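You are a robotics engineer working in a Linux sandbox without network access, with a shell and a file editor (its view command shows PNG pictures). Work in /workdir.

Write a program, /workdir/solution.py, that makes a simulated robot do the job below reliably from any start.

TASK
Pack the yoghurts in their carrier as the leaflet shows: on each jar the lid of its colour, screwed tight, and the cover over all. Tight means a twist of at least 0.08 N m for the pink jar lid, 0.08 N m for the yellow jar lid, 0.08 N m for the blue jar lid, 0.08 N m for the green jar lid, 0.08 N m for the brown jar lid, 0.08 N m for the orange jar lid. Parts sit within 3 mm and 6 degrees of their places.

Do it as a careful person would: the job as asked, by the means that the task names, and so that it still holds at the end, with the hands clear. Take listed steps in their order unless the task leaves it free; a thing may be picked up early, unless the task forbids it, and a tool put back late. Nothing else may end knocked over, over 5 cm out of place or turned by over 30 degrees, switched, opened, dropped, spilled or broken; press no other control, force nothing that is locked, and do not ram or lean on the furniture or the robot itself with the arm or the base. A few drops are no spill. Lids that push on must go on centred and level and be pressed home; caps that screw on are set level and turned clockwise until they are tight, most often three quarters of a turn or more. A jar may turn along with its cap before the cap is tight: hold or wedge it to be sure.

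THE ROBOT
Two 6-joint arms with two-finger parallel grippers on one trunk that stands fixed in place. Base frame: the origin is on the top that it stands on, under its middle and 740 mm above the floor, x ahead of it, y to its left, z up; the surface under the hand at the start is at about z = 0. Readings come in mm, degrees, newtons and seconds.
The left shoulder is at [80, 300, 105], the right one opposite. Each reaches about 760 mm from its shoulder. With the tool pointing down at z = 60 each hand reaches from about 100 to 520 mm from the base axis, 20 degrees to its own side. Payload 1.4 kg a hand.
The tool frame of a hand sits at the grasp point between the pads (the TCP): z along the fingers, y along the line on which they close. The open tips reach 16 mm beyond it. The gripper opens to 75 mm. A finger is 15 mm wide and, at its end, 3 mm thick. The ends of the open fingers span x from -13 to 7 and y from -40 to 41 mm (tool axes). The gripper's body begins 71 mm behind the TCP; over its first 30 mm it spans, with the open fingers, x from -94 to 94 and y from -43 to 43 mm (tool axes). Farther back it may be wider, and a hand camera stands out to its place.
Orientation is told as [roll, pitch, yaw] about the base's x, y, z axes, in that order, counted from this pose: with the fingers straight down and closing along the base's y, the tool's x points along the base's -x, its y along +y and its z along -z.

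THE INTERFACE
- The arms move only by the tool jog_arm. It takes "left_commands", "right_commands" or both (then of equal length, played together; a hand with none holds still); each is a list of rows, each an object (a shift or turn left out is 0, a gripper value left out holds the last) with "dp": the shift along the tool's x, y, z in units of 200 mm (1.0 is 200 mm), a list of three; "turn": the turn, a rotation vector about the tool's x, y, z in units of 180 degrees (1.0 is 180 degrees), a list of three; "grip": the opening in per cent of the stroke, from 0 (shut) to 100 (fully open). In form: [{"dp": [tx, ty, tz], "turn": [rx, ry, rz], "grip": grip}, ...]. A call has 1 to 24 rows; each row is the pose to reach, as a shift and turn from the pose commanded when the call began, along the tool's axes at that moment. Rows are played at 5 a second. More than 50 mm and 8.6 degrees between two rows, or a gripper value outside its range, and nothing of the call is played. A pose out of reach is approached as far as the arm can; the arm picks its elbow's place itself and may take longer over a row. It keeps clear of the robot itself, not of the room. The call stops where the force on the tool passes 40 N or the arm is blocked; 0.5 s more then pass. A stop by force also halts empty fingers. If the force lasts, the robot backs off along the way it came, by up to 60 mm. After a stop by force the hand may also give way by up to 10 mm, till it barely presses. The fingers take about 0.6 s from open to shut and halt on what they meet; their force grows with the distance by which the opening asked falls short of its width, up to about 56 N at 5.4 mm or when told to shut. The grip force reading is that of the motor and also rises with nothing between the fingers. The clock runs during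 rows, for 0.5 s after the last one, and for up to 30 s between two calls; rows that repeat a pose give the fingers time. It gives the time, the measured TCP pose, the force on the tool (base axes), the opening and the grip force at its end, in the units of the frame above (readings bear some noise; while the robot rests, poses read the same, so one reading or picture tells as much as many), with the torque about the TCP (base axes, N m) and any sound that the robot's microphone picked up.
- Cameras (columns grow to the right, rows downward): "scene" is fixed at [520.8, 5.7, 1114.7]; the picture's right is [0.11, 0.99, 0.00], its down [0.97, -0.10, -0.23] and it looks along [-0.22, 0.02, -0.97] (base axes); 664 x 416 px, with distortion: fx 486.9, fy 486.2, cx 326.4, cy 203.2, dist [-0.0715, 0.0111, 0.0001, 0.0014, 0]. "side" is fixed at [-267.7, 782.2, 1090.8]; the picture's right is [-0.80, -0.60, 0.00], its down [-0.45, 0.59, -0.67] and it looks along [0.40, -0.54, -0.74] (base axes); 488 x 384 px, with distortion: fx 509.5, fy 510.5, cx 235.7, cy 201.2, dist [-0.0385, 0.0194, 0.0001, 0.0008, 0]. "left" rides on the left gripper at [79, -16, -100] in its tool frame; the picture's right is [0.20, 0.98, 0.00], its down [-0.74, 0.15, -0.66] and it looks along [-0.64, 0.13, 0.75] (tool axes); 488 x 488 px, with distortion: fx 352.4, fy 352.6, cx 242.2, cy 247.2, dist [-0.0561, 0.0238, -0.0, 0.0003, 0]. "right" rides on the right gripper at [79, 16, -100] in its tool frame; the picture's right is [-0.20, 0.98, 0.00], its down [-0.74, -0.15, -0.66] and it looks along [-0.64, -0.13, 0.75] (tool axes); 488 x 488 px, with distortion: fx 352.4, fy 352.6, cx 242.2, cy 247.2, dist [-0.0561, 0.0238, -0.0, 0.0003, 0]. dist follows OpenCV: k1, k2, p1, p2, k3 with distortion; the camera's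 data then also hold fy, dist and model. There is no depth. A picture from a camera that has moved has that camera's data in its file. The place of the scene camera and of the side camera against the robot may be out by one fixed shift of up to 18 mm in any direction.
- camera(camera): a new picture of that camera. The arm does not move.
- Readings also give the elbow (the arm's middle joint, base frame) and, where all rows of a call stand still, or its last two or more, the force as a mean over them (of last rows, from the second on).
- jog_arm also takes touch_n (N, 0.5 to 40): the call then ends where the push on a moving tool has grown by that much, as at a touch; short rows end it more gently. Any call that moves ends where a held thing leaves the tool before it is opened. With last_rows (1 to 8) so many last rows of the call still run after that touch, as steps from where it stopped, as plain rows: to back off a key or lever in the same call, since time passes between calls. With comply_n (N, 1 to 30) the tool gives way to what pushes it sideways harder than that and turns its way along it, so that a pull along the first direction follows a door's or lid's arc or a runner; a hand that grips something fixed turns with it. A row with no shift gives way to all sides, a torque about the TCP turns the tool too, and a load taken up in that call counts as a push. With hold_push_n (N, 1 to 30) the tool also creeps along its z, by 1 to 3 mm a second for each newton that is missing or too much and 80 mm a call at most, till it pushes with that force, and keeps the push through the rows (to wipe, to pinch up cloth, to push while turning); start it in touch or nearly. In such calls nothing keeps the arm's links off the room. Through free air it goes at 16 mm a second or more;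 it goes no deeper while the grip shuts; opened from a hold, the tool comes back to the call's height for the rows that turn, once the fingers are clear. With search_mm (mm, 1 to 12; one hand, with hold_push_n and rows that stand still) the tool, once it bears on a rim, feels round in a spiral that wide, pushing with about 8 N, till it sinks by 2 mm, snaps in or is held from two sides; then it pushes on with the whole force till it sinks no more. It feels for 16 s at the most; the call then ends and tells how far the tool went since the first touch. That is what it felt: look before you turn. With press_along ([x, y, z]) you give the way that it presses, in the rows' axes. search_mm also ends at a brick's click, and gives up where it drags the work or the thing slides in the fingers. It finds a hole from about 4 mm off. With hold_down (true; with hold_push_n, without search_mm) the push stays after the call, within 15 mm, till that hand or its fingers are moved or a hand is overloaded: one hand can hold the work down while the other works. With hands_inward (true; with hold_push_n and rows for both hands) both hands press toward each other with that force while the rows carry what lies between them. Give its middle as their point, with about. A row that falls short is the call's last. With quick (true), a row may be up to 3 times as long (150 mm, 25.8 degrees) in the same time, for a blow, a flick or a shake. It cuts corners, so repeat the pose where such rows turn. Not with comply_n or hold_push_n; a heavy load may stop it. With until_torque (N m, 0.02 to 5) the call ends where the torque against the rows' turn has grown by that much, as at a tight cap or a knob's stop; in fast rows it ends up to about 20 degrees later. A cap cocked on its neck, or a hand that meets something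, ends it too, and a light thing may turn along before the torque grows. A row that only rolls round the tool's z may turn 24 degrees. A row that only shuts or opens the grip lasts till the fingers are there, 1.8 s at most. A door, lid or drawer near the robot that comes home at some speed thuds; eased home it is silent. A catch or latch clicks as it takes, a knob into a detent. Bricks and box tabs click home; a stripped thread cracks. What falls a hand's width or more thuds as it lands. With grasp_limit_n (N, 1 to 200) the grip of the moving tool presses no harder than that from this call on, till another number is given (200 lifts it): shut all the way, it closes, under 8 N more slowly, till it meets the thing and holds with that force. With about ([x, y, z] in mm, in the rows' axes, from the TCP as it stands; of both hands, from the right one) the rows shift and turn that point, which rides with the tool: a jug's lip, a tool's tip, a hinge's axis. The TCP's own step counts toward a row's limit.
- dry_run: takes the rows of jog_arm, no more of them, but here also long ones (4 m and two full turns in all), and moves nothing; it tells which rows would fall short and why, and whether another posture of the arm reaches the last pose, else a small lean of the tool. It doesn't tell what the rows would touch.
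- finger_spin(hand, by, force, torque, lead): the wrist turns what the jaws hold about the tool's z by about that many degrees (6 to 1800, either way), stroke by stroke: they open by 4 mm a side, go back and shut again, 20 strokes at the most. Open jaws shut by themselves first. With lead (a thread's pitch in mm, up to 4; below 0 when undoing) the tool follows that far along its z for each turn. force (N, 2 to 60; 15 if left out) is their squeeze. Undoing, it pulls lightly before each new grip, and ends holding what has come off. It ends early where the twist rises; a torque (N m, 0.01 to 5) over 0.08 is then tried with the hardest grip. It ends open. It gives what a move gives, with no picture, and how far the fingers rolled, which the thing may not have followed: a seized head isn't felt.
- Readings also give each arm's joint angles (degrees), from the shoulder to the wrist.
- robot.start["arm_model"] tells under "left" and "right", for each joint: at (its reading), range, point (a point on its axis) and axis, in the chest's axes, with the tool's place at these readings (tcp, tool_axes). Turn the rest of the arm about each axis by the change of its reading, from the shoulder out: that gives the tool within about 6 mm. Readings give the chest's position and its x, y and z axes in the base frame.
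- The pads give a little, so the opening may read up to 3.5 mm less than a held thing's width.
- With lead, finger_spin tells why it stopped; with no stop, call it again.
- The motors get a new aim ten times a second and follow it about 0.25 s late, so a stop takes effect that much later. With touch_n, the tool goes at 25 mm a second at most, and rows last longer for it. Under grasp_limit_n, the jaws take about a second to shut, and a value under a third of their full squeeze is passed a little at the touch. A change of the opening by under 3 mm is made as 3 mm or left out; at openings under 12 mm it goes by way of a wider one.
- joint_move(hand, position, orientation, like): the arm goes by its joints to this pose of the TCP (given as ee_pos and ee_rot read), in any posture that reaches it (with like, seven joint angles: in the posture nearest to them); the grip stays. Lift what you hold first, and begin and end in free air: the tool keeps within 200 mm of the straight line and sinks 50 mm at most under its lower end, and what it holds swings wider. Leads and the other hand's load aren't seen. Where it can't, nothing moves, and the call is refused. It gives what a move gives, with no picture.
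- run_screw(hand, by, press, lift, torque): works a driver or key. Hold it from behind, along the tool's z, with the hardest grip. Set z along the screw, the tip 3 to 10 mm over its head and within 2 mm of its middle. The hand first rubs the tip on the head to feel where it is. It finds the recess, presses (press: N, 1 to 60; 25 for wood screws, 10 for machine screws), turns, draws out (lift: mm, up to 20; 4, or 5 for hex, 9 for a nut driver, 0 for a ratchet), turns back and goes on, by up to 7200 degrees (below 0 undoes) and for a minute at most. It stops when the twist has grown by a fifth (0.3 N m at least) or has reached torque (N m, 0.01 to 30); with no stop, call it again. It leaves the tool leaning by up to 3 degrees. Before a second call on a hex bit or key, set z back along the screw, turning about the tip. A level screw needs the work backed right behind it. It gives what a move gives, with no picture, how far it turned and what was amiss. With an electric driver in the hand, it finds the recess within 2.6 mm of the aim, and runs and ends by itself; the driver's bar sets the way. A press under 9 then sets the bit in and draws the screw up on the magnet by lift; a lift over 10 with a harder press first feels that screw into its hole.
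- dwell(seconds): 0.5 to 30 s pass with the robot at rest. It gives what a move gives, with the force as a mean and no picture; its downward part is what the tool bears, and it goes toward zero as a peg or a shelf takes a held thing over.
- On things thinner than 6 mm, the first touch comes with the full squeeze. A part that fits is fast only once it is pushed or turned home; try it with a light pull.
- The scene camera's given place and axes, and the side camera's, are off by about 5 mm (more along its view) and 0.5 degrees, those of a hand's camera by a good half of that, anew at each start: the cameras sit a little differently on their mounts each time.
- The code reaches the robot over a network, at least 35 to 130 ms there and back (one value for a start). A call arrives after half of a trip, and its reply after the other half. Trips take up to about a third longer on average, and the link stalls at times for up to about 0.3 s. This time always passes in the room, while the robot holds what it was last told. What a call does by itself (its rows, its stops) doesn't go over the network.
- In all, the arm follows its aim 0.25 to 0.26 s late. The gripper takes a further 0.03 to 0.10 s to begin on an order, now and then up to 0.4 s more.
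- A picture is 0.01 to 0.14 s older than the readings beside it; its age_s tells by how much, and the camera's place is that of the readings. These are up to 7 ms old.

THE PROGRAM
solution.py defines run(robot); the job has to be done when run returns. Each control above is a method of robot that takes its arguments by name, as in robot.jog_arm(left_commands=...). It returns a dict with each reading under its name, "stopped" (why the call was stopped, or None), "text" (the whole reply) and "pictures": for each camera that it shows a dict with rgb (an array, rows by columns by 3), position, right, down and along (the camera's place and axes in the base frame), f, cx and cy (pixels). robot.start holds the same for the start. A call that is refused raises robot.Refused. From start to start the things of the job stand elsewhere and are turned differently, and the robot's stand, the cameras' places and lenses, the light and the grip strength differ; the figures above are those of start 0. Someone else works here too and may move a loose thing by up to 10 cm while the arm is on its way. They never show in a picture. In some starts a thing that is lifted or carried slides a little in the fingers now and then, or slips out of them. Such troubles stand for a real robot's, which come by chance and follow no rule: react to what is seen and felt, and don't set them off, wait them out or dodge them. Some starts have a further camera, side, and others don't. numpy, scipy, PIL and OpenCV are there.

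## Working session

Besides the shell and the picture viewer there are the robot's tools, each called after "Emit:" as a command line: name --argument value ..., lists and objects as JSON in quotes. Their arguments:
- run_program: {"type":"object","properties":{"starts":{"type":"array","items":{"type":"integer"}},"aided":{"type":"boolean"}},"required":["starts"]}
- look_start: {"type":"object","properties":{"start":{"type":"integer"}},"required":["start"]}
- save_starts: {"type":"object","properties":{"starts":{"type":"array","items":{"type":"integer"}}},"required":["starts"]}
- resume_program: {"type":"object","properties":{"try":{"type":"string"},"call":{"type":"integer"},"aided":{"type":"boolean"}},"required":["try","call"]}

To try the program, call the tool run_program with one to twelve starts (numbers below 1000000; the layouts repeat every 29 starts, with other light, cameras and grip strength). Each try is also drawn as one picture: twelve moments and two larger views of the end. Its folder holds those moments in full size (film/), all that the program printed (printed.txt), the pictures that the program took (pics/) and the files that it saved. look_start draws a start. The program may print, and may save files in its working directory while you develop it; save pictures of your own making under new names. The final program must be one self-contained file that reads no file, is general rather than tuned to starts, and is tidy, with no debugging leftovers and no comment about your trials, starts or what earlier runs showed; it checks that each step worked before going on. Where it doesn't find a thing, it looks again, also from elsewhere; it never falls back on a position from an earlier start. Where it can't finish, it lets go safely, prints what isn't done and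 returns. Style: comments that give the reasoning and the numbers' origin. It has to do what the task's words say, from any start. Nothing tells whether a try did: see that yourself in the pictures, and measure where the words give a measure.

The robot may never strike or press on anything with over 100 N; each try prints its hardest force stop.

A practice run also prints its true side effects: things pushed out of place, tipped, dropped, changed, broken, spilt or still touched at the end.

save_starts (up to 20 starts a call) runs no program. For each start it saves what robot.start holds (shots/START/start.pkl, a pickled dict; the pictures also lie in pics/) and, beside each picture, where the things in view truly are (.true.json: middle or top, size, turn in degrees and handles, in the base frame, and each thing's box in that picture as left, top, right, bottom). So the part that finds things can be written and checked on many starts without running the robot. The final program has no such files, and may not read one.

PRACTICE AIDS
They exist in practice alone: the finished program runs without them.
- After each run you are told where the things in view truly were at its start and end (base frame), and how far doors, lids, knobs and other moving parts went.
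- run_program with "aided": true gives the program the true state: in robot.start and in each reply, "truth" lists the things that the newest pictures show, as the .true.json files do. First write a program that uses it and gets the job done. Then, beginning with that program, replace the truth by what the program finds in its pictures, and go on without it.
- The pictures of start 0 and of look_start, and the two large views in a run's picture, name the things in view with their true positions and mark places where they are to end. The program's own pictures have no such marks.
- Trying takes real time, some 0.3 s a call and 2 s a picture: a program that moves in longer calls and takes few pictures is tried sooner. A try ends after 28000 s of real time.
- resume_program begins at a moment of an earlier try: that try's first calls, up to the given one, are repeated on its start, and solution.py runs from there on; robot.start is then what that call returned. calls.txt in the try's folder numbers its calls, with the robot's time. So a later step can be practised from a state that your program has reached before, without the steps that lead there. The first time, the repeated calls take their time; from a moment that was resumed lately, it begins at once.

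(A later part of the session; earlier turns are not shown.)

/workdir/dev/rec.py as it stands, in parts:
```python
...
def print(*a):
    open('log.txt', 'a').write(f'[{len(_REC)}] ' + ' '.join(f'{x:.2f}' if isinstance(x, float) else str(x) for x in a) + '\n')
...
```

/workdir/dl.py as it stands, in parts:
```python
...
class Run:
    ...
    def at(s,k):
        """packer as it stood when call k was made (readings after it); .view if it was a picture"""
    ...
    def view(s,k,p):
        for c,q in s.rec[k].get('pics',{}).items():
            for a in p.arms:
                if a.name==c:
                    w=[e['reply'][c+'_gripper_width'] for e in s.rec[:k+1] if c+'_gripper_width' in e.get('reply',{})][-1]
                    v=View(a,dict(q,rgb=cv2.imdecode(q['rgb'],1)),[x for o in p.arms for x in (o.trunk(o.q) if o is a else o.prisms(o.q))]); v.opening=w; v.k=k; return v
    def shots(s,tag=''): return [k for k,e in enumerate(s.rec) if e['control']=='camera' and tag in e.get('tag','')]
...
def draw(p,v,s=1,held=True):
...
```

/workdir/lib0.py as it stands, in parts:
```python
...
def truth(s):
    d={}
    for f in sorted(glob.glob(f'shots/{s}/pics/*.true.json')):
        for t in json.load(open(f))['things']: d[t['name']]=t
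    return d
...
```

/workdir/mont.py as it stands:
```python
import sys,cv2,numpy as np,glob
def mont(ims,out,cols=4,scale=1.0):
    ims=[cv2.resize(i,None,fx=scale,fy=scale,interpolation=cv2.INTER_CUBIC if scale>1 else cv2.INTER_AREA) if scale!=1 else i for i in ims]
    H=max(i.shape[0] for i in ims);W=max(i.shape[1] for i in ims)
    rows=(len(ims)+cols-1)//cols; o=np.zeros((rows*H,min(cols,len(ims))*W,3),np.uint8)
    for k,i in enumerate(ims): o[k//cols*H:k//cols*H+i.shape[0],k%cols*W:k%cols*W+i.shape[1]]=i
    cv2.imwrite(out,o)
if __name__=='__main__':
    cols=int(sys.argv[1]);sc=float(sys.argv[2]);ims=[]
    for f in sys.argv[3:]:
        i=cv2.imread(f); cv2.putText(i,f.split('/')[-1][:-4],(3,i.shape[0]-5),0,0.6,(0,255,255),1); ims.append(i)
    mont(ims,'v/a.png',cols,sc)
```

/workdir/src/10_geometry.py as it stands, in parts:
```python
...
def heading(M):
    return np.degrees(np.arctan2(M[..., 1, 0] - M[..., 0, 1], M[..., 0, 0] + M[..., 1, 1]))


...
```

```bash
cd /workdir; grep -n "pink lid" runs/016_start11/log.txt | head -20; awk '/==== pink lid/{f=1} f{print; n++} n>45{exit}' runs/016_start11/log.txt | cut -c1-230
```

```text
11:   pink lid [550. -24.  16.] tilt 21 err [-4. -3.  0.] truetilt 21
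85:[320] pack ==== pink lid real 805 cpu 80 mem 297
86:[323] locate -> 1 views pink lid [551. -25.  17.] tilt 20 err [-3. -4.  1.] truetilt 21
89:[336] locate -> 1 views pink lid [552. -25.  18.] tilt 19 err [-2. -4.  2.] truetilt 21
91:[349] take -> w 47.7 pitch -50 h 10 grip [ 2.7  0.3 12.7] pink lid [547. -54.  53.] tilt 21 err [-1. -7.  0.] truetilt 20
96:[359] the pink lid stands on the rim
101:[371] the pink lid stands on the rim
102:[373] there is no place for the pink lid
103:[375] there is no place for the pink lid
104:[376] there is no place for the pink lid
105:[377] there is no place for the pink lid
106:[378] there is no place for the pink lid
107:[379] there is no place for the pink lid
108:[380] there is no place for the pink lid
109:[381] there is no place for the pink lid
110:[382] there is no place for the pink lid
111:[383] there is no place for the pink lid
112:[384] there is no place for the pink lid
115:[385] there is no place for the pink lid
116:[386] there is no place for the pink lid
[320] pack ==== pink lid real 805 cpu 80 mem 297
[323] locate -> 1 views pink lid [551. -25.  17.] tilt 20 err [-3. -4.  1.] truetilt 21
[323] take right pitch -50 h 10 askew 0
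[332] the right hand met something on its way
[336] locate -> 1 views pink lid [552. -25.  18.] tilt 19 err [-2. -4.  2.] truetilt 21
[336] take right pitch -50 h 10 askew 0
[349] take -> w 47.7 pitch -50 h 10 grip [ 2.7  0.3 12.7] pink lid [547. -54.  53.] tilt 21 err [-1. -7.  0.] truetilt 20
[351] look_at_work -> off seat [ 7.2 -0.7 37.4] tilt 1.0 yaw 44.4 grip [ 3.3  0.3 11.9] pitch -50 h 10 | true off seat [ 6.  1. 37.] yaw -23 tilt 1
[356] look_at_work -> off seat [ 0.2 -0.9 20.9] tilt 1.1 yaw 44.9 grip [ 3.5  0.1 11.7] pitch -49 h 10 | true off seat [-1.  1. 21.] yaw -22 tilt 2
[357] sink -> at [-3.1  3.4 10. ] tilt 2.0 yaw -44.9 F [-0.6, 0.6, 2.5]
[359] feel_round -> at [-2.9  2.   7.9] tilt 1.6 yaw -44.8 F [-1.0, -1.3, 0.1]
[359] the pink lid stands on the rim
[363] look_at_work -> off seat [ 4.2 -4.5 35. ] tilt 12.1 yaw -44.7 grip [ 4.6 -0.2 10. ] pitch -61 h 9 | true off seat [ 2. -1. 35.] yaw -22 tilt 13
[368] look_at_work -> off seat [-1.5 -0.4 22.5] tilt 0.6 yaw -44.9 grip [ 4.2  0.8 10.5] pitch -61 h 9 | true off seat [-3.  3. 23.] yaw -21 tilt 1
[369] sink -> at [-2.8 -2.1 11.9] tilt 0.8 yaw -44.5 F [-0.9, -2.1, 3.5]
[371] feel_round -> at [-7.5 -2.4 12.1] tilt 2.3 yaw -44.8 F [-2.4, -0.5, 1.3]
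[371] the pink lid stands on the rim
[373] there is no place for the pink lid
[375] there is no place for the pink lid
[376] there is no place for the pink lid
[377] there is no place for the pink lid
[378] there is no place for the pink lid
[379] there is no place for the pink lid
[380] there is no place for the pink lid
[381] there is no place for the pink lid
[382] there is no place for the pink lid
[383] there is no place for the pink lid
[384] there is no place for the pink lid
[385] pack -> False true off seat [-9.  0. 82.] yaw -21 tilt 6
[385] pack ==== yellow lid real 1094 cpu 95 mem 297
[385] there is no place for the pink lid
[386] there is no place for the pink lid
[387] there is no place for the pink lid
[388] there is no place for the pink lid
[389] there is no place for the pink lid
[390] there is no place for the pink lid
[391] there is no place for the pink lid
[392] there is no place for the pink lid
[393] there is no place for the pink lid
[394] there is no place for the pink lid
[395] there is no place for the pink lid
[396] there is no place for the pink lid
[397] there is no place for the pink lid
[398] there is no place for the pink lid
[399] pack -> False true off seat [ 107. -245.  -80.] yaw 20 tilt 0
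[399] pack ==== blue lid real 1133 cpu 101 mem 297
```

```bash
cd /workdir; sed -n 1,85p runs/016_start11/log.txt | cut -c1-220; cat dl.py
```

```text
[72] find ['cover', 'pink jar', 'yellow jar']
[72] survey -> 
   carrier [361.  24.  31.] tilt 1 err [-1. -2.  1.] truetilt 0
   cover [447. 265.  52.] tilt 1 err [-0. -4. -4.] truetilt 0
   pink jar [157. 117.  42.] tilt 0 err [-3. -1.  4.] truetilt 0
   yellow jar [ 448. -143.   48.] tilt 1 err [-3. -2. -2.] truetilt 0
   blue jar [246. 235.  54.] tilt 1 err [-1. -1.  4.] truetilt 0
   green jar [ 480. -413.   45.] tilt 49 err [-4. -2.  4.] truetilt 51
   brown jar [143. 422.  34.] tilt 93 err [-1.  1.  9.] truetilt 90
   orange jar [ 371. -266.   51.] tilt 1 err [-1. -2.  1.] truetilt 0
   pink lid [550. -24.  16.] tilt 21 err [-4. -3.  0.] truetilt 21
   yellow lid [153. -81.  11.] tilt 0 err [-4. -0.  3.] truetilt 0
   blue lid [ 290. -148.   21.] tilt 1 err [-2. -3.  1.] truetilt 0
   green lid [ 378. -373.   21.] tilt 0 err [-2. -1.  1.] truetilt 0
   brown lid [ 549. -137.   14.] tilt 25 err [-1. -4. -3.] truetilt 24
   orange lid [221.  40.  22.] tilt 1 err [ 0. -2.  2.] truetilt 0
[72] pack ==== pink jar real 233 cpu 50 mem 297
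[75] locate -> 1 views pink jar [158. 116.  37.] tilt 0 err [-2. -2. -1.] truetilt 0
[76] take left pitch -15 h 16 askew 0
[86] take -> w 49.9 pitch -15 h 15 grip [ 3.7 -0.9 14.4] pink jar [146. 118.  85.] tilt 1 err [-2. -4.  0.] truetilt 1
[88] look_at_work -> off seat [-14.1 -26.5  98.2] tilt 3.3 yaw -0.8 grip [ 3.9 -0.9 14.1] pitch -15 h 15 | true off seat [-14.  -25.   99.5] yaw -1 tilt 3
[92] look_at_work -> off seat [-0.6  0.7 40.7] tilt 0.3 yaw 0.3 grip [ 3.7 -0.9 14.5] pitch -15 h 15 | true off seat [-1.   1.  41.5] yaw 0 tilt 1
[93] sink -> at [ 0.6  1.3 17.8] tilt 0.0 yaw 0.3 F [4.7, -3.1, -0.4]
[98] pack -> True true off seat [0.  0.  0.5] yaw 0 tilt 0
[98] pack ==== yellow jar real 308 cpu 51 mem 297
[101] locate -> 1 views yellow jar [ 448. -145.   49.] tilt 0 err [-3. -4. -1.] truetilt 0
[101] take right pitch -15 h 16 askew 0
[111] take -> w 49.9 pitch -16 h 16 grip [ 3.7  0.1 15.9] yellow jar [ 438. -143.   90.] tilt 3 err [-1. -2. -0.] truetilt 2
[113] look_at_work -> off seat [ 17.4 -19.1  92.2] tilt 2.9 yaw 0.3 grip [ 3.7  0.1 15.8] pitch -16 h 16 | true off seat [ 19.  -18.   92.5] yaw 0 tilt 3
[118] look_at_work -> off seat [-0.7 -1.5 41.1] tilt 0.1 yaw 0.1 grip [ 3.8  0.1 15.5] pitch -15 h 16 | true off seat [ 0.   0.  40.5] yaw 0 tilt 0
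[119] sink -> at [ 0.4  0.4 16.4] tilt 0.3 yaw 0.0 F [0.9, 1.2, -3.3]
[124] pack -> True true off seat [1.  1.  0.5] yaw 0 tilt 0
[124] pack ==== blue jar real 369 cpu 54 mem 297
[126] locate -> 1 views blue jar [249. 237.  52.] tilt 1 err [2. 1. 2.] truetilt 0
[127] take left pitch -30 h 16 askew 0
[130] the blue jar is not where it was
[134] locate -> 2 views blue jar [245. 233.  48.] tilt 0 err [-2. -3. -2.] truetilt 0
[137] locate -> 1 views blue jar [244. 235.  49.] tilt 0 err [-3. -1. -1.] truetilt 0
[138] take left pitch -30 h 16 askew 0
[148] take -> w 49.9 pitch -30 h 16 grip [ 7.3 -0.8 14.4] blue jar [237. 215.  95.] tilt 1 err [-3. -1. -1.] truetilt 0
[150] look_at_work -> off seat [-22.9 -19.5  92.8] tilt 1.4 yaw -0.7 grip [ 7.3 -0.8 14.2] pitch -30 h 16 | true off seat [-21.  -17.   91.5] yaw 0 tilt 1
[156] look_at_work -> off seat [-0.1  0.7 44.3] tilt 0.5 yaw 0.1 grip [ 7.4 -0.8 14.2] pitch -30 h 16 | true off seat [ 1.   2.  43.5] yaw 0 tilt 0
[157] sink -> at [ 0.2 -1.1 16.9] tilt 0.3 yaw 0.2 F [-1.9, 1.8, -2.7]
[162] pack -> True true off seat [0.  1.  0.5] yaw 0 tilt 0
[162] pack ==== green jar real 448 cpu 58 mem 297
[167] locate -> 2 views green jar [ 482. -413.   39.] tilt 52 err [-2. -2. -2.] truetilt 51
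[167] take right pitch 90 h 4 askew 15
[179] take -> w 52.5 pitch 92 h 3 grip [-2.9 -0.4  8.9] green jar [ 476. -390.   70.] tilt 55 err [-3. -4. -1.] truetilt 55
[179] set_down [ 490.  -242.5   37. ] tilt 90
[192] locate -> 2 views green jar [ 494. -246.   34.] tilt 92 err [ 0. -5. -3.] truetilt 90
[192] take right pitch -60 h 16 askew 0
[204] take -> w 49.9 pitch -59 h 14 grip [13.5  0.2  5.5] green jar [ 478. -228.   72.] tilt 89 err [-2. -3. -0.] truetilt 89
[206] look_at_work -> off seat [ 22.6 -11.1  82.9] tilt 0.8 yaw 1.2 grip [13.4  0.   5.3] pitch -58 h 14 | true off seat [ 23.  -10.   82.5] yaw 1 tilt 1
[212] look_at_work -> off seat [-0.5  0.7 39.2] tilt 0.7 yaw 0.1 grip [13.1  0.1  5.4] pitch -58 h 14 | true off seat [-1.   1.  39.5] yaw 0 tilt 0
[213] sink -> at [ 0.6 -0.5 18.6] tilt 0.3 yaw 0.1 F [-0.2, -2.8, -2.6]
[218] pack -> True true off seat [-1.   0.   0.5] yaw 0 tilt 0
[218] pack ==== brown jar real 567 cpu 65 mem 297
[224] locate -> 2 views brown jar [142. 419.  25.] tilt 89 err [-2. -2. -0.] truetilt 90
[227] take left pitch 90 h 4 askew 0
[229] the brown jar is not where it was
[234] locate -> 2 views brown jar [117. 437.  25.] tilt 90 err [-3. -2. -0.] truetilt 90
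[239] locate -> 2 views brown jar [118. 437.  25.] tilt 90 err [-2. -2. -0.] truetilt 90
[240] take left pitch 60 h -22 askew 0
[250] track_held -> worth 0.25
[250] take -> w 49.9 pitch 60 h -22 grip [ 19.3   0.  -10.2] brown jar [ 98. 439.  69.] tilt 89 err [-2. -3. -2.] truetilt 90
[250] set_down [252.5 370.   37. ] tilt 90
[252] track_held -> worth 0.45
[263] locate -> 2 views brown jar [252. 370.  35.] tilt 90 err [-3. -2. -2.] truetilt 90
[264] take left pitch -45 h 16 askew 0
[276] take -> w 49.9 pitch -46 h 15 grip [10.8 -0.9  9.9] brown jar [238. 397.  72.] tilt 89 err [-2. -4.  0.] truetilt 89
[279] look_at_work -> off seat [-22.3 -20.7  82.4] tilt 1.9 yaw 0.2 grip [11.1 -0.8 10.2] pitch -47 h 15 | true off seat [-23.  -21.   83.5] yaw 1 tilt 2
[283] look_at_work -> off seat [ 2.4  1.7 40.2] tilt 0.8 yaw 0.1 grip [11.  -0.9 10.2] pitch -46 h 15 | true off seat [-0.   0.  41.5] yaw 0 tilt 1
[284] sink -> at [ 0.8  1.  19.3] tilt 0.3 yaw 0.1 F [-0.8, 0.7, -2.8]
[289] the brown jar is not seen in its pocket
[294] locate -> 2 views brown jar [321.  20.  53.] tilt 0 err [-2. -6. -3.] truetilt 0
[294] pack -> True true off seat [-0.   1.   0.5] yaw 0 tilt 0
[294] pack ==== orange jar real 729 cpu 77 mem 297
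[297] locate -> 1 views orange jar [ 370. -266.   50.] tilt 0 err [-2. -2.  0.] truetilt 0
[297] take right pitch 0 h 16 askew 0
[307] take -> w 49.9 pitch -0 h 15 grip [-0.6 -0.1 15.4] orange jar [ 370. -269.   97.] tilt 2 err [-2. -5. -0.] truetilt 1
[309] look_at_work -> off seat [ 16.4 -21.6  97. ] tilt 3.8 yaw 0.6 grip [-0.7  0.  15.7] pitch -0 h 16 | true off seat [ 17.  -21.   97.5] yaw 1 tilt 4
[314] look_at_work -> off seat [-0.3 -0.4 42.9] tilt 0.4 yaw -0.1 grip [-0.7 -0.  15.6] pitch -0 h 16 | true off seat [ 0.   1.  43.5] yaw 0 tilt 1
[315] sink -> at [ 0.6 -0.6 14.9] tilt 0.7 yaw 0.1 F [-1.1, -0.1, -4.1]
[320] pack -> True true off seat [ 0.  -0.   0.5] yaw 1 tilt 0
[320] pack ==== pink lid real 805 cpu 80 mem 297
"""offline loader"""
import glob,pickle,sys,time,os
for _f in sorted(glob.glob('/workdir/src/*.py')): exec(compile(open(_f).read(),_f,'exec'))
from mont import mont
np.set_printoptions(precision=2,suppress=True,linewidth=220)
class FakeRobot:
    Refused=Exception
    def __init__(s,start): s.start=start
def load_rec(f):
    out=[]
    with open(f,'rb') as h:
        while True:
            try: e=pickle.load(h)
            except EOFError: return out
            out+=e if isinstance(e,list) else [e]
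class Run:
    def __init__(s,d):
        s.dir=d if '/' in d else glob.glob('/workdir/runs/'+d)[0]; s.rec=load_rec(s.dir+'/rec.pkl')
    def at(s,k):
        """packer as it stood when call k was made (readings after it); .view if it was a picture"""
        p=Packer(FakeRobot(s.rec[0]['reply'])); p.truth={}
        for e in s.rec[:k+1]:
            if 'reply' in e:
                p.link.readings.update(e['reply'])
                for t in e['reply'].get('truth') or []: p.truth[t['name']]=t
        st=s.rec[k]['state']; p.by={t.name:t for t in p.room.things}
        for a in p.arms:
            a.__dict__.update(st['arms'][a.name]); a.held=a.held and p.by[a.held]
        for n,v in st['things'].items(): t=p.by[n]; t.at,t.seat,t.doubted,t.doubts=v
        p.room.board,p.room.wall,p.room.leaflets=st['room']
        p.view=s.view(k,p); return p
    def view(s,k,p):
        for c,q in s.rec[k].get('pics',{}).items():
            for a in p.arms:
                if a.name==c:
                    w=[e['reply'][c+'_gripper_width'] for e in s.rec[:k+1] if c+'_gripper_width' in e.get('reply',{})][-1]
                    v=View(a,dict(q,rgb=cv2.imdecode(q['rgb'],1)),[x for o in p.arms for x in (o.trunk(o.q) if o is a else o.prisms(o.q))]); v.opening=w; v.k=k; return v
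    def shots(s,tag=''): return [k for k,e in enumerate(s.rec) if e['control']=='camera' and tag in e.get('tag','')]
def bgr(v): return np.ascontiguousarray(v.rgb[...,::-1])
def dots(im,uv,c=(0,0,255),s=1,r=1):
    for p in np.reshape(uv,(-1,2)):
        if np.isfinite(p).all() and abs(p).max()<5000: cv2.circle(im,tuple(int(x) for x in np.round(((p+.5)*s-.5)*16)),int(16*r),c,-1,cv2.LINE_AA,4)
    return im
def big(im,s): return cv2.resize(im,None,fx=s,fy=s,interpolation=cv2.INTER_CUBIC)
def draw(p,v,s=1,held=True):
    im=big(bgr(v),s)
    for t in p.room.things:
        at=t.at
        for a in p.arms:
            if a.held is t and held: at=a.tool@a.grip
        if at is None: continue
        for e in (carrier_outline if t.kind=='carrier' else outline_of(t))(at,v):
            if len(e.points): dots(im,v.project(carry(at,e.points)),(0,0,255) if t.kind!='carrier' else (255,0,0),s,.8)
    cv2.putText(im,str(v.k),(3,18),0,.6,(0,255,255),2); return im
```

```bash
cd /workdir; grep -v "stroke\|look_at_work\|sink ->" runs/016_start2/log.txt | cut -c1-200 | uniq -f1 -c | head -150
```

```text
      1 [72] find ['cover', 'pink jar', 'yellow jar']
      1 [78] survey -> 
      1    carrier [312.  29.  30.] tilt 1 err [-6.  5.  0.] truetilt 0
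      1    cover [394. 322.  51.] tilt 1 err [-4. -0. -5.] truetilt 0
      1    pink jar [228. 350.  49.] tilt 0 err [-3. -2. -1.] truetilt 0 doubted
      1    yellow jar [ 448. -333.   45.] tilt 0 err [ 0. -3. -5.] truetilt 0 doubted
      1    blue jar [156.  47.  38.] tilt 0 err [-1.  0. -0.] truetilt 0
      1    green jar [ 585. -262.   43.] tilt 54 err [-2. -4. -2.] truetilt 53
      1    brown jar [156. 299.  41.] tilt 0 err [-2.  7.  3.] truetilt 0
      1    orange jar [ 490. -140.   48.] tilt 1 err [-1.  1. -2.] truetilt 0
      1    pink lid [556.  26.  14.] tilt 18 err [-3. -0. -1.] truetilt 18
      1    yellow lid [ 213. -168.   21.] tilt 1 err [-2. -0.  1.] truetilt 0
      1    blue lid [ 220. -388.   20.] tilt 20 err [-3.  1.  5.] truetilt 19
      1    green lid [506. -57.  20.] tilt 1 err [-3.  1. -0.] truetilt 0
      1    brown lid [ 401. -171.   20.] tilt 0 err [-1. -1. -0.] truetilt 0
      1    orange lid [ 171. -274.   13.] tilt 1 err [ 0. -0.  5.] truetilt 0
      1 [78] pack ==== pink jar real 276 cpu 50 mem 304
      1 [83] locate -> 2 views pink jar [227. 350.  48.] tilt 1 err [-4. -2. -2.] truetilt 0
      1 [88] locate -> 2 views yellow jar [ 445. -332.   48.] tilt 0 err [-3. -2. -2.] truetilt 0
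      1 [92] locate -> 1 views pink jar [227. 350.  49.] tilt 0 err [-4. -2. -1.] truetilt 0
      1 [93] take left pitch 0 h 16 askew 0
      1 [104] take -> w 49.9 pitch 0 h 14 grip [-2.1 -0.1 14.2] pink jar [229. 351. 100.] tilt 1 err [-4. -1.  1.] truetilt 0
      1 [117] pack -> True true off seat [-1.4 -1.7  0.5] yaw 0 tilt 0
      1 [117] pack ==== yellow jar real 357 cpu 54 mem 304
      1 [120] locate -> 1 views yellow jar [ 444. -332.   49.] tilt 0 err [-4. -2. -1.] truetilt 0
      1 [120] take right pitch -15 h 16 askew 0
      1 [122] the yellow jar is not where it was
      1 [127] locate -> 2 views yellow jar [ 445. -331.   48.] tilt 0 err [-3. -1. -2.] truetilt 0
      1 [129] locate -> 1 views yellow jar [ 444. -329.   49.] tilt 0 err [-4.  1. -1.] truetilt 0
      1 [129] take right pitch -45 h 16 askew 0
      1 [140] take -> w 49.9 pitch -46 h 17 grip [13.4  0.1 10.3] yellow jar [ 409. -336.   80.] tilt 3 err [-2. -2. -2.] truetilt 2
      1 [154] feel_round -> at [ 0.8 -0.1 19. ] tilt 0.4 yaw 0.3 F [-0.1, -1.7, -2.2]
      1 [159] pack -> True true off seat [-1.4 -0.   0.5] yaw 1 tilt 0
      1 [159] pack ==== blue jar real 467 cpu 58 mem 304
      1 [161] locate -> 1 views blue jar [155.  49.  39.] tilt 0 err [-2.  2.  1.] truetilt 0
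      1 [161] take right pitch -15 h 16 askew 0
      1 [173] take -> w 49.9 pitch -15 h 14 grip [ 4.9  0.2 13.6] blue jar [152.  33.  84.] tilt 2 err [-0.  0.  3.] truetilt 2
      1 [185] pack -> True true off seat [-1.4  0.6  0.5] yaw 0 tilt 0
      1 [185] pack ==== green jar real 520 cpu 61 mem 304
      1 [189] locate -> 2 views green jar [ 585. -262.   45.] tilt 54 err [-2. -4. -0.] truetilt 53
      1 [189] take right pitch -90 h -10 askew 15
      1 [200] take -> w 56.5 pitch -91 h -9 grip [-9.3 -0.2 -0.1] green jar [ 559. -279.   67.] tilt 57 err [-2. -2. -2.] truetilt 56
      1 [200] set_down [ 302.5 -180.    37. ] tilt 90
      1 [213] locate -> 2 views green jar [ 305. -178.   38.] tilt 88 err [-3.  0.  1.] truetilt 90
      1 [213] take right pitch -60 h 16 askew 0
      1 [223] take -> w 49.9 pitch -60 h 15 grip [12.5  0.3  7.9] green jar [ 310. -197.   78.] tilt 89 err [-5. -0.  1.] truetilt 89
      1 [236] pack -> True true off seat [-0.6 -0.7  0.5] yaw 0 tilt 0
      1 [236] pack ==== brown jar real 632 cpu 67 mem 304
      1 [239] locate -> 1 views brown jar [157. 298.  39.] tilt 0 err [-1.  6.  1.] truetilt 0
      1 [240] take left pitch 30 h 4 askew 30
      1 [243] the brown jar is not where it was
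      1 [248] locate -> 2 views brown jar [156. 297.  41.] tilt 0 err [-2.  5.  3.] truetilt 0
      1 [251] locate -> 1 views brown jar [154. 299.  39.] tilt 0 err [-4.  7.  1.] truetilt 0
      1 [252] take left pitch 30 h 4 askew 30
      1 [255] the brown jar is not where it was
      1 [260] locate -> 2 views brown jar [156. 297.  42.] tilt 1 err [-2.  5.  4.] truetilt 0
      1 [263] locate -> 1 views brown jar [155. 300.  39.] tilt 0 err [-3.  8.  1.] truetilt 0
      1 [264] take left pitch 30 h 4 askew 30
      1 [276] track_held -> worth 0.03
      1 [276] take -> w 60.3 pitch 30 h 4 grip [-2.2  0.   3.2] brown jar [176. 314.  80.] tilt 1 err [1. 2. 1.] truetilt 2
      1 [276] set_down [252.5 220.   49.5] tilt 0
      1 [279] track_held -> worth 0.03
      1 [288] locate -> 1 views brown jar [257. 224.  50.] tilt 0 err [-5.  1. -0.] truetilt 0
      1 [289] take left pitch -15 h 16 askew 0
      1 [302] take -> w 49.9 pitch -15 h 14 grip [ 3.2 -0.3 13.8] brown jar [252. 216.  99.] tilt 2 err [-2. -0. -1.] truetilt 1
      1 [315] pack -> True true off seat [-0.6 -1.   0.5] yaw 1 tilt 0
      1 [315] pack ==== orange jar real 828 cpu 82 mem 304
      1 [318] locate -> 1 views orange jar [ 488. -141.   49.] tilt 0 err [-3. -0. -1.] truetilt 0
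      1 [318] take right pitch -15 h 16 askew 0
      1 [331] take -> w 49.9 pitch -15 h 17 grip [ 3.7  0.3 16.3] orange jar [ 476. -142.   88.] tilt 2 err [-2. -0. -1.] truetilt 2
      1 [343] pack -> True true off seat [-0.6  0.6  0.5] yaw 1 tilt 0
      1 [343] pack ==== pink lid real 915 cpu 85 mem 304
      1 [346] locate -> 1 views pink lid [557.  26.  16.] tilt 18 err [-2. -0.  1.] truetilt 18
      1 [346] take left pitch -40 h 11 askew 0
      1 [357] take -> w 47.3 pitch -39 h 8 grip [-1.5 -0.3 11.1] pink lid [544.  37.  64.] tilt 18 err [0. 2. 3.] truetilt 18
      1 [387] pack -> True true off seat [-1.5  0.3  0. ] yaw -41 tilt 0
      1 [387] pack ==== yellow lid real 1115 cpu 89 mem 304
      1 [392] locate -> 1 views yellow lid [ 211. -167.   22.] tilt 0 err [-4.  1.  2.] truetilt 0
      1 [393] take right pitch -20 h 12 askew 0
      1 [403] take -> w 47.3 pitch -21 h 11 grip [ 2.5  0.6 10.4] yellow lid [ 215. -185.   71.] tilt 2 err [-3. -2.  1.] truetilt 1
      1 [435] pack -> True true off seat [-1.4  1.   0. ] yaw -9 tilt 0
      1 [435] pack ==== blue lid real 1330 cpu 93 mem 304
      1 [439] locate -> 1 views blue lid [ 217. -390.   21.] tilt 20 err [-6. -1.  6.] truetilt 19
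      1 [440] take right pitch -50 h 10 askew 0
      1 [451] take -> w 47.6 pitch -53 h 9 grip [ 2.3 -0.2 12.1] blue lid [ 217. -364.   63.] tilt 23 err [-4.  2.  2.] truetilt 20
      1 [493] pack -> True true off seat [-0.3 -0.3  0. ] yaw 26 tilt 0
      1 [493] pack ==== green lid real 1590 cpu 97 mem 304
      1 [497] locate -> 1 views green lid [507. -58.  21.] tilt 1 err [-2.  0.  1.] truetilt 0
      1 [497] take left pitch -30 h 12 askew 0
      1 [509] take -> w 47.6 pitch -31 h 9 grip [ 1.4 -0.6  9.8] green lid [499. -37.  66.] tilt 1 err [0. 3. 4.] truetilt 1
      1 [536] pack -> True true off seat [0.3 0.3 0. ] yaw -35 tilt 0
      1 [536] pack ==== brown lid real 1747 cpu 100 mem 304
      1 [540] locate -> 1 views brown lid [ 399. -171.   19.] tilt 0 err [-3. -1. -1.] truetilt 0
      1 [540] take right pitch -20 h 12 askew 0
      1 [551] take -> w 47.3 pitch -19 h 11 grip [ 0.3  0.2 11.3] brown lid [ 385. -179.   66.] tilt 0 err [-2. -1. -2.] truetilt 1
      1 [579] pack -> True true off seat [-0.6 -0.   0. ] yaw -9 tilt 0
      1 [579] pack ==== orange lid real 1919 cpu 106 mem 304
      1 [588] locate -> 2 views orange lid [ 172. -276.   12.] tilt 1 err [ 1. -2.  4.] truetilt 0
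      1 [590] make_room orange lid
      1 [590] there is no way to take the orange lid
      1 [594] locate -> 1 views orange lid [ 170. -277.   11.] tilt 1 err [-1. -3.  3.] truetilt 0
      1 [596] make_room orange lid
      1 [596] there is no way to take the orange lid
      1 [600] locate -> 1 views orange lid [ 168. -278.   10.] tilt 1 err [-3. -4.  2.] truetilt 0
      1 [602] make_room orange lid
      1 [602] there is no way to take the orange lid
      1 [608] locate -> 2 views orange lid [ 172. -275.   12.] tilt 1 err [ 1. -1.  4.] truetilt 0
      1 [610] make_room orange lid
      1 [610] there is no way to take the orange lid
      1 [614] locate -> 1 views orange lid [ 174. -279.   11.] tilt 1 err [ 3. -5.  3.] truetilt 0
      1 [615] make_room orange lid
      1 [615] there is no way to take the orange lid
      1 [618] locate -> 1 views orange lid [ 174. -276.   12.] tilt 1 err [ 3. -2.  4.] truetilt 0
      1 [620] make_room orange lid
      1 [620] there is no way to take the orange lid
      1 [624] locate -> 1 views orange lid [ 174. -277.   12.] tilt 1 err [ 3. -3.  4.] truetilt 0
      1 [625] make_room orange lid
      1 [625] there is no way to take the orange lid
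      1 [628] locate -> 1 views orange lid [ 173. -276.   12.] tilt 1 err [ 2. -2.  4.] truetilt 0
      1 [629] make_room orange lid
      1 [629] there is no way to take the orange lid
      1 [632] locate -> 1 views orange lid [ 174. -278.   11.] tilt 1 err [ 3. -4.  3.] truetilt 0
      1 [634] make_room orange lid
      1 [634] there is no way to take the orange lid
      1 [638] locate -> 1 views orange lid [ 173. -277.   12.] tilt 1 err [ 2. -3.  4.] truetilt 0
      1 [639] make_room orange lid
      1 [639] there is no way to take the orange lid
      1 [642] locate -> 1 views orange lid [ 173. -276.   12.] tilt 1 err [ 2. -2.  4.] truetilt 0
      1 [644] make_room orange lid
      1 [644] there is no way to take the orange lid
      1 [648] locate -> 1 views orange lid [ 173. -276.   12.] tilt 1 err [ 2. -2.  4.] truetilt 0
      1 [650] make_room orange lid
      1 [650] there is no way to take the orange lid
      1 [654] locate -> 1 views orange lid [ 173. -278.   11.] tilt 1 err [ 2. -4.  3.] truetilt 0
      1 [656] make_room orange lid
      1 [656] there is no way to take the orange lid
      1 [660] locate -> 1 views orange lid [ 173. -276.   12.] tilt 1 err [ 2. -2.  4.] truetilt 0
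      1 [662] make_room orange lid
      1 [662] there is no way to take the orange lid
      1 [662] pack -> False true off seat [226.9 -96.5 -80. ] yaw -35 tilt 0
      1 [662] pack ==== orange lid real 1982 cpu 116 mem 304
      1 [666] locate -> 1 views orange lid [ 173. -276.   12.] tilt 1 err [ 2. -2.  4.] truetilt 0
      1 [668] make_room orange lid
      1 [668] there is no way to take the orange lid
      1 [672] locate -> 1 views orange lid [ 173. -277.   12.] tilt 1 err [ 2. -3.  4.] truetilt 0
      1 [673] make_room orange lid
      1 [673] there is no way to take the orange lid
      1 [678] locate -> 2 views orange lid [ 173. -277.   12.] tilt 1 err [ 2. -3.  4.] truetilt 0
      1 [680] make_room orange lid
      1 [680] there is no way to take the orange lid
```

```bash
cd /workdir; awk '/==== cover/{f=1} f{print}' runs/016_start28/log.txt | cut -c1-230 | head -120
```

```text
[613] pack ==== cover real 2070 cpu 103 mem 299
[617] locate -> 1 views cover [455. 323.  53.] tilt 1 err [-2.  0. -3.] truetilt 0
[617] take left pitch -30 h 44 askew 0
[627] take -> w 59.8 pitch -30 h 43 grip [18.8  0.  39.2] cover [447. 324.  92.] tilt 3 err [-2. -0. -4.] truetilt 2
[630] the carrier is not where it was
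[641] the carrier was not found again
[652] the carrier was not found again
[663] the carrier was not found again
[674] the carrier was not found again
[685] the carrier was not found again
[696] the carrier was not found again
[707] the carrier was not found again
[715] Traceback (most recent call last):
  File "solution.py", line 2659, in run
    try: _run(robot)
         ~~~~^^^^^^^
  File "solution.py", line 2567, in run
    packer.pack_all()
    ~~~~~~~~~~~~~~~^^
  File "solution.py", line 2554, in pack_all
    self.pack(self.cover)
    ~~~~~~~~~^^^^^^^^^^^^
  File "solution.py", line 2630, in g
    try: r = f(self, *a, **k)
             ~^^^^^^^^^^^^^^^
  File "solution.py", line 2543, in pack
    self.persist(lambda setbacks: self.advance(thing, setbacks), lambda: thing.done, 14)
    ~~~~~~~~~~~~^^^^^^^^^^^^^^^^^^^^^^^^^^^^^^^^^^^^^^^^^^^^^^^^^^^^^^^^^^^^^^^^^^^^^^^^
  File "solution.py", line 2516, in persist
    step(setbacks)
    ~~~~^^^^^^^^^^
  File "solution.py", line 2543, in <lambda>
    self.persist(lambda setbacks: self.advance(thing, setbacks), lambda: thing.done, 14)
                                  ~~~~~~~~~~~~^^^^^^^^^^^^^^^^^
  File "solution.py", line 2525, in advance
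    self.review()
    ~~~~~~~~~~~^^
  File "solution.py", line 2630, in g
    try: r = f(self, *a, **k)
             ~^^^^^^^^^^^^^^^
  File "solution.py", line 2150, in review
    self.find_carrier_again()
    ~~~~~~~~~~~~~~~~~~~~~~~^^
  File "solution.py", line 2118, in find_carrier_again
    for view in self.look_closely(place, self.carrier, tried):
                ~~~~~~~~~~~~~~~~~^^^^^^^^^^^^^^^^^^^^^^^^^^^^
  File "solution.py", line 2039, in look_closely
    view = self.look_from(*option)
  File "solution.py", line 1769, in look_from
    self.travel(arm, q[k], FULL_OPENING)
    ~~~~~~~~~~~^^^^^^^^^^^^^^^^^^^^^^^^^
  File "solution.py", line 1724, in travel
    self.move(arm, q, opening)
    ~~~~~~~~~^^^^^^^^^^^^^^^^^
  File "solution.py", line 1732, in move
    arm.follow(path[1:], 30. if arm.held else 40., opening)
    ~~~~~~~~~~^^^^^^^^^^^^^^^^^^^^^^^^^^^^^^^^^^^^^^^^^^^^^
  File "solution.py", line 578, in follow
    self.follow_rows(self.rows_along([self.q_aim, *corners], step), opening)
    ~~~~~~~~~~~~~~~~^^^^^^^^^^^^^^^^^^^^^^^^^^^^^^^^^^^^^^^^^^^^^^^^^^^^^^^^
  File "solution.py", line 573, in follow_rows
    stopped = self.play(q, opening)
  File "solution.py", line 2653, in _rec_play
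    b = self.tool; r = _play(self, q, opening, **o)
                       ~~~~~^^^^^^^^^^^^^^^^^^^^^^^
  File "solution.py", line 549, in play
    reply = self.link.call('jog_arm', **self.commands(part, opening), **options)
  File "solution.py", line 2597, in _rec_call
    _put(dict(control=control, kw=kw, reply=d, pics=pics, real=time.time() - t0, tag=getattr(self, 'tag', ''), state=st))
    ~~~~^^^^^^^^^^^^^^^^^^^^^^^^^^^^^^^^^^^^^^^^^^^^^^^^^^^^^^^^^^^^^^^^^^^^^^^^^^^^^^^^^^^^^^^^^^^^^^^^^^^^^^^^^^^^^^^^^
  File "solution.py", line 2582, in _put
    if len(_REC) > _MAXCALLS or time.time() - _T0 > _MAXREAL: raise SystemExit('practice limit')
                                                              ^^^^^^^^^^^^^^^^^^^^^^^^^^^^^^^^^^
SystemExit: practice limit

[715] END real 3323 cpu 611
```

```bash
cd /workdir; cat src/45_carrier.py; cat > b1.py <<'E'
from dl import *
r=Run('016_start28')
ks=[k for k in r.shots() if k>=627][:8]
ims=[]
for k in ks:
    p=r.at(k); ims.append(draw(p,p.view)); print(k,p.view.arm.name,p.carrier.at[:3,3],heading(p.carrier.at),p.truth['yoghurt carrier']['centre'],p.truth['yoghurt carrier']['yaw'])
mont(ims,'m215.png',4)
E
python3 b1.py
```

```text
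# ---------------------------------------------------------------- the carrier, and calibration on it
# Measured in pictures: a 224 x 152 top with six square pockets, on a base that is 6 mm wider all round.

POCKET_HALF, POCKET_FLOOR, LEDGE = 26.1, -12., 8.
CARRIER_TOP = np.array([112., 76., 18.])
# The leaflet's "from above" picture: pink, yellow, blue in the far row, green, brown, orange in the near one.
POCKETS = {'pink': (-76, 40), 'yellow': (0, 40), 'blue': (76, 40),
           'green': (-76, -40), 'brown': (0, -40), 'orange': (76, -40)}
POCKET_RIMS = [np.concatenate(part) for part in
               zip(*(rectangle(POCKET_HALF, POCKET_HALF, CARRIER_TOP[2], 8, middle) for middle in POCKETS.values()))]
TOP_RIM = rectangle(*CARRIER_TOP, 12)
CARRIER_Z = 2 * BOARD_HALF[2] + CARRIER_HALF[2]


def facing(at, view, points, normals):
    """The cosine between each normal and the way to the camera."""
    return (unit(carry(inv(at), view.at[None, :3, 3]) - points) * normals).sum(-1)


def carrier_outline(at, view):
    points, normals = POCKET_RIMS
    edges = [Edges(points, np.cross(normals, UP), normals, view.lightness, .035)]
    points, normals = TOP_RIM
    edges.append(Edges(points, np.cross(normals, UP), -normals, view.lightness, .035))
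    return edges


def carrier_guesses(view, count):
    """Poses at which the picture, flattened onto the level of the carrier's top, looks most like that top."""
    cell, half = 5., 28
    x, y = np.meshgrid(np.arange(40, 760, cell), np.arange(-520, 520, cell), indexing='ij')
    pixels = view.project(np.stack([x, y, np.full_like(x, CARRIER_Z + CARRIER_TOP[2])], -1))
    free = (sample(view.free, pixels) > .5).astype(np.float32)
    flat = sample(cv2.GaussianBlur(view.lightness, (0, 0), 2), pixels) * free
    grid = np.stack(np.meshgrid(*[np.arange(-half, half + 1) * cell] * 2, indexing='ij'), -1)
    guesses = []
    for yaw in np.arange(-160, 20, 6):
        u, v = np.moveaxis(abs(grid @ rot(2, yaw)[:2, :2]), -1, 0)
        inside = ((u < 112) & (v < 76)).astype(np.float32)
        white = inside * ~((abs(wrap(u, 76)) < 25) & (abs(v - 40) < 25))
        area, bright, total, on_white, squares = (
            cv2.filter2D(image, -1, kernel, borderType=cv2.BORDER_CONSTANT) for image, kernel in
            ((free, inside), (free, white), (flat, inside), (flat, white), (flat * flat, inside)))
        area = np.maximum(area, 1)
        spread = np.maximum(squares - total ** 2 / area, 0) + .005 * area
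        match = (on_white - total * bright / area) / np.sqrt(spread * np.maximum(bright - bright ** 2 / area, 1))
        match *= np.sqrt(area / inside.sum())
        peaks = np.argwhere((match == cv2.dilate(match, np.ones((9, 9)))) & (match > .25))
        guesses += [(match[i, j], x[i, j], y[i, j], yaw) for i, j in peaks]
    chosen = []
    for guess in sorted(guesses, reverse=True):
        if len(chosen) < count and all(np.hypot(guess[1] - c[1], guess[2] - c[2]) > 20 or
                                       abs(wrap(guess[3] - c[3], 180)) > 8 for c in chosen):
            chosen.append(guess)
    return [shift(x, y, CARRIER_Z) @ turn(2, yaw) for _, x, y, yaw in chosen]


def see_carrier(view, expected=None, search=True, prisms=lambda at: (), outline=carrier_outline):
    """The carrier's pose as this view shows it, or None."""
    def lying_flat(poses):
        return np.c_[np.degrees(poses[:, :2, 2]) / 3, (poses[:, 2, 3] - CARRIER_Z) / 8] * view.arm.mount.any()

    def fit(guess, reaches):
        at, support = snap(guess, [view], outline, reaches, lying_flat, prisms(guess))
        on_steps, seen = support[0]
        plausible = tilt(at) < 12 and abs(at[2, 3] - CARRIER_Z) < 45 and on_steps > max(40, .6 * seen)
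        return (3 * on_steps - 2 * seen, at) if plausible else (-np.inf, None)

    if expected is not None:
        at = fit(expected, (5, 3, 1.5, 1, 1))[1]
        if at is not None or not search:
            return at
    guesses = carrier_guesses(view, 8)
    if expected is not None:
        guesses += [expected @ shift(x, y) for x, y in zip(*combinations((-18, 0, 18), (-18, 0, 18)))]
        guesses = [at @ turn(2, 180 * np.round(heading(inv(at) @ expected) / 180)) for at in guesses]
    fits = [fit(guess, (16, 12, 8, 5, 3, 1.5, 1)) for guess in guesses]
    return max(fits, key=lambda f: f[0], default=(0, None))[1]


def white_of(sightings):
    """The log of the colour of the carrier's white top in these views."""
    strip = np.array([(x, 0, CARRIER_TOP[2]) for x in range(-100, 101, 10)])
    colours = np.concatenate([sample(view.rgb, pixels)[sample(view.free, pixels) > .9]
                              for view, at in sightings for pixels in [view.pixels(carry(at, strip))]]) + 4.
    return np.median(np.log(colours / colours[:, 1:2]), 0)


def errors_of(arm, z):
    """An arm's joint offsets, camera mount and base for 15 numbers given in standard deviations.

    The spreads were measured: most of the error lies in the wrist, and whatever the offsets are, the tool's place
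    reads about right in the posture in which the arm starts."""
    offsets = z[:6] * (.7, .6, .7, 3, 1.5, 2.2)
    mount = z[6:12] * (2.5, 2.5, 2.5, .3, .3, .3)
    moved = forward(arm.told_base, arm.first_q + offsets) - forward(arm.told_base, arm.first_q)
    return offsets, mount, arm.told_base - moved[:3, 3] + (-2.5, -1.5, 0) + 2 * z[12:]


def calibrate(arms, sightings):
    """Finds each arm's errors from views of the carrier, and gives the carrier's last pose.

    A sighting is a view with the carrier's pose in its camera's frame. All must put the carrier at one place, or at
    two if it was moved in between."""
    noise = np.array([.5, .5, .5, .15, .15, .15])
    seen = np.array([at for _, at in sightings])
    rough = np.array([view.at for view, _ in sightings]) @ seen
    halves = np.round((heading(rough) - heading(rough[-1])) / 180)      # the carrier looks the same both ways round
    seen, rough = seen @ turn(2, 180 * halves), rough @ turn(2, 180 * halves)
    q_read = np.array([view.q_read for view, _ in sightings])
    owner = np.array([arms.index(view.arm) for view, _ in sightings])

    def solve(first_after):
        def places(z):
            return np.array([shift(*rough[k, :2, 3], CARRIER_Z) @ turn(2, heading(rough[k])) @
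                             twist(part * [30, 30, .6, .4, .4, 5]) for k, part in ((0, z[30:36]), (-1, z[36:]))])

        def residuals(z):
            miss = inv(places(z))[(np.arange(len(seen)) >= first_after).astype(int)]
            for k, arm in enumerate(arms):
                offsets, mount, base = errors_of(arm, z[15 * k:15 * k + 15])
                own = owner == k
                miss[own] = (miss[own] @ forward(base, q_read[own] + offsets) @ twist(mount) @
                             told_eye(arm.side) @ seen[own])
            turns = Rotation.from_matrix(miss[:, :3, :3]).as_rotvec(degrees=True)
            return np.r_[(np.c_[miss[:, :3, 3], turns] / noise).ravel(), z]

        rough_fit = least_squares(residuals, np.zeros(42), loss='soft_l1', f_scale=3, max_nfev=15)
        fit = least_squares(residuals, rough_fit.x, loss='cauchy', f_scale=3, max_nfev=15)
        return fit.cost + (15 if first_after else 0), fit.x, places(fit.x)[1]

    best = solve(0)
    if best[0] > 15 + 5 * len(seen):            # noise alone costs about 3 a view
        best = min([best] + [solve(k) for k in range(1, len(seen))], key=lambda fit: fit[0])
    for k, arm in enumerate(arms):
        arm.offsets, arm.mount, arm.base = errors_of(arm, best[1][15 * k:15 * k + 15])
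        if k in owner:
            arm.white = white_of([sighting for sighting in sightings if sighting[0].arm is arm])
    return best[2]
629 right [367.19  36.83  31.15] -90.06083233338506 [370.0, 38.0, 30.0] -90.0
632 right [367.17  36.78  31.09] -90.07814399999661 [370.0, 38.0, 30.0] -90.0
634 right [367.17  36.78  31.09] -90.07814399999661 [370.0, 38.0, 30.0] -90.0
636 right [367.17  36.78  31.09] -90.07814399999661 [370.0, 38.0, 30.0] -90.0
638 right [367.17  36.78  31.09] -90.07814399999661 [370.0, 38.0, 30.0] -90.0
640 right [367.17  36.78  31.09] -90.07814399999661 [370.0, 38.0, 30.0] -90.0
643 right [367.17  36.78  31.09] -90.07814399999661 [370.0, 38.0, 30.0] -90.0
645 right [367.17  36.78  31.09] -90.07814399999661 [370.0, 38.0, 30.0] -90.0
```

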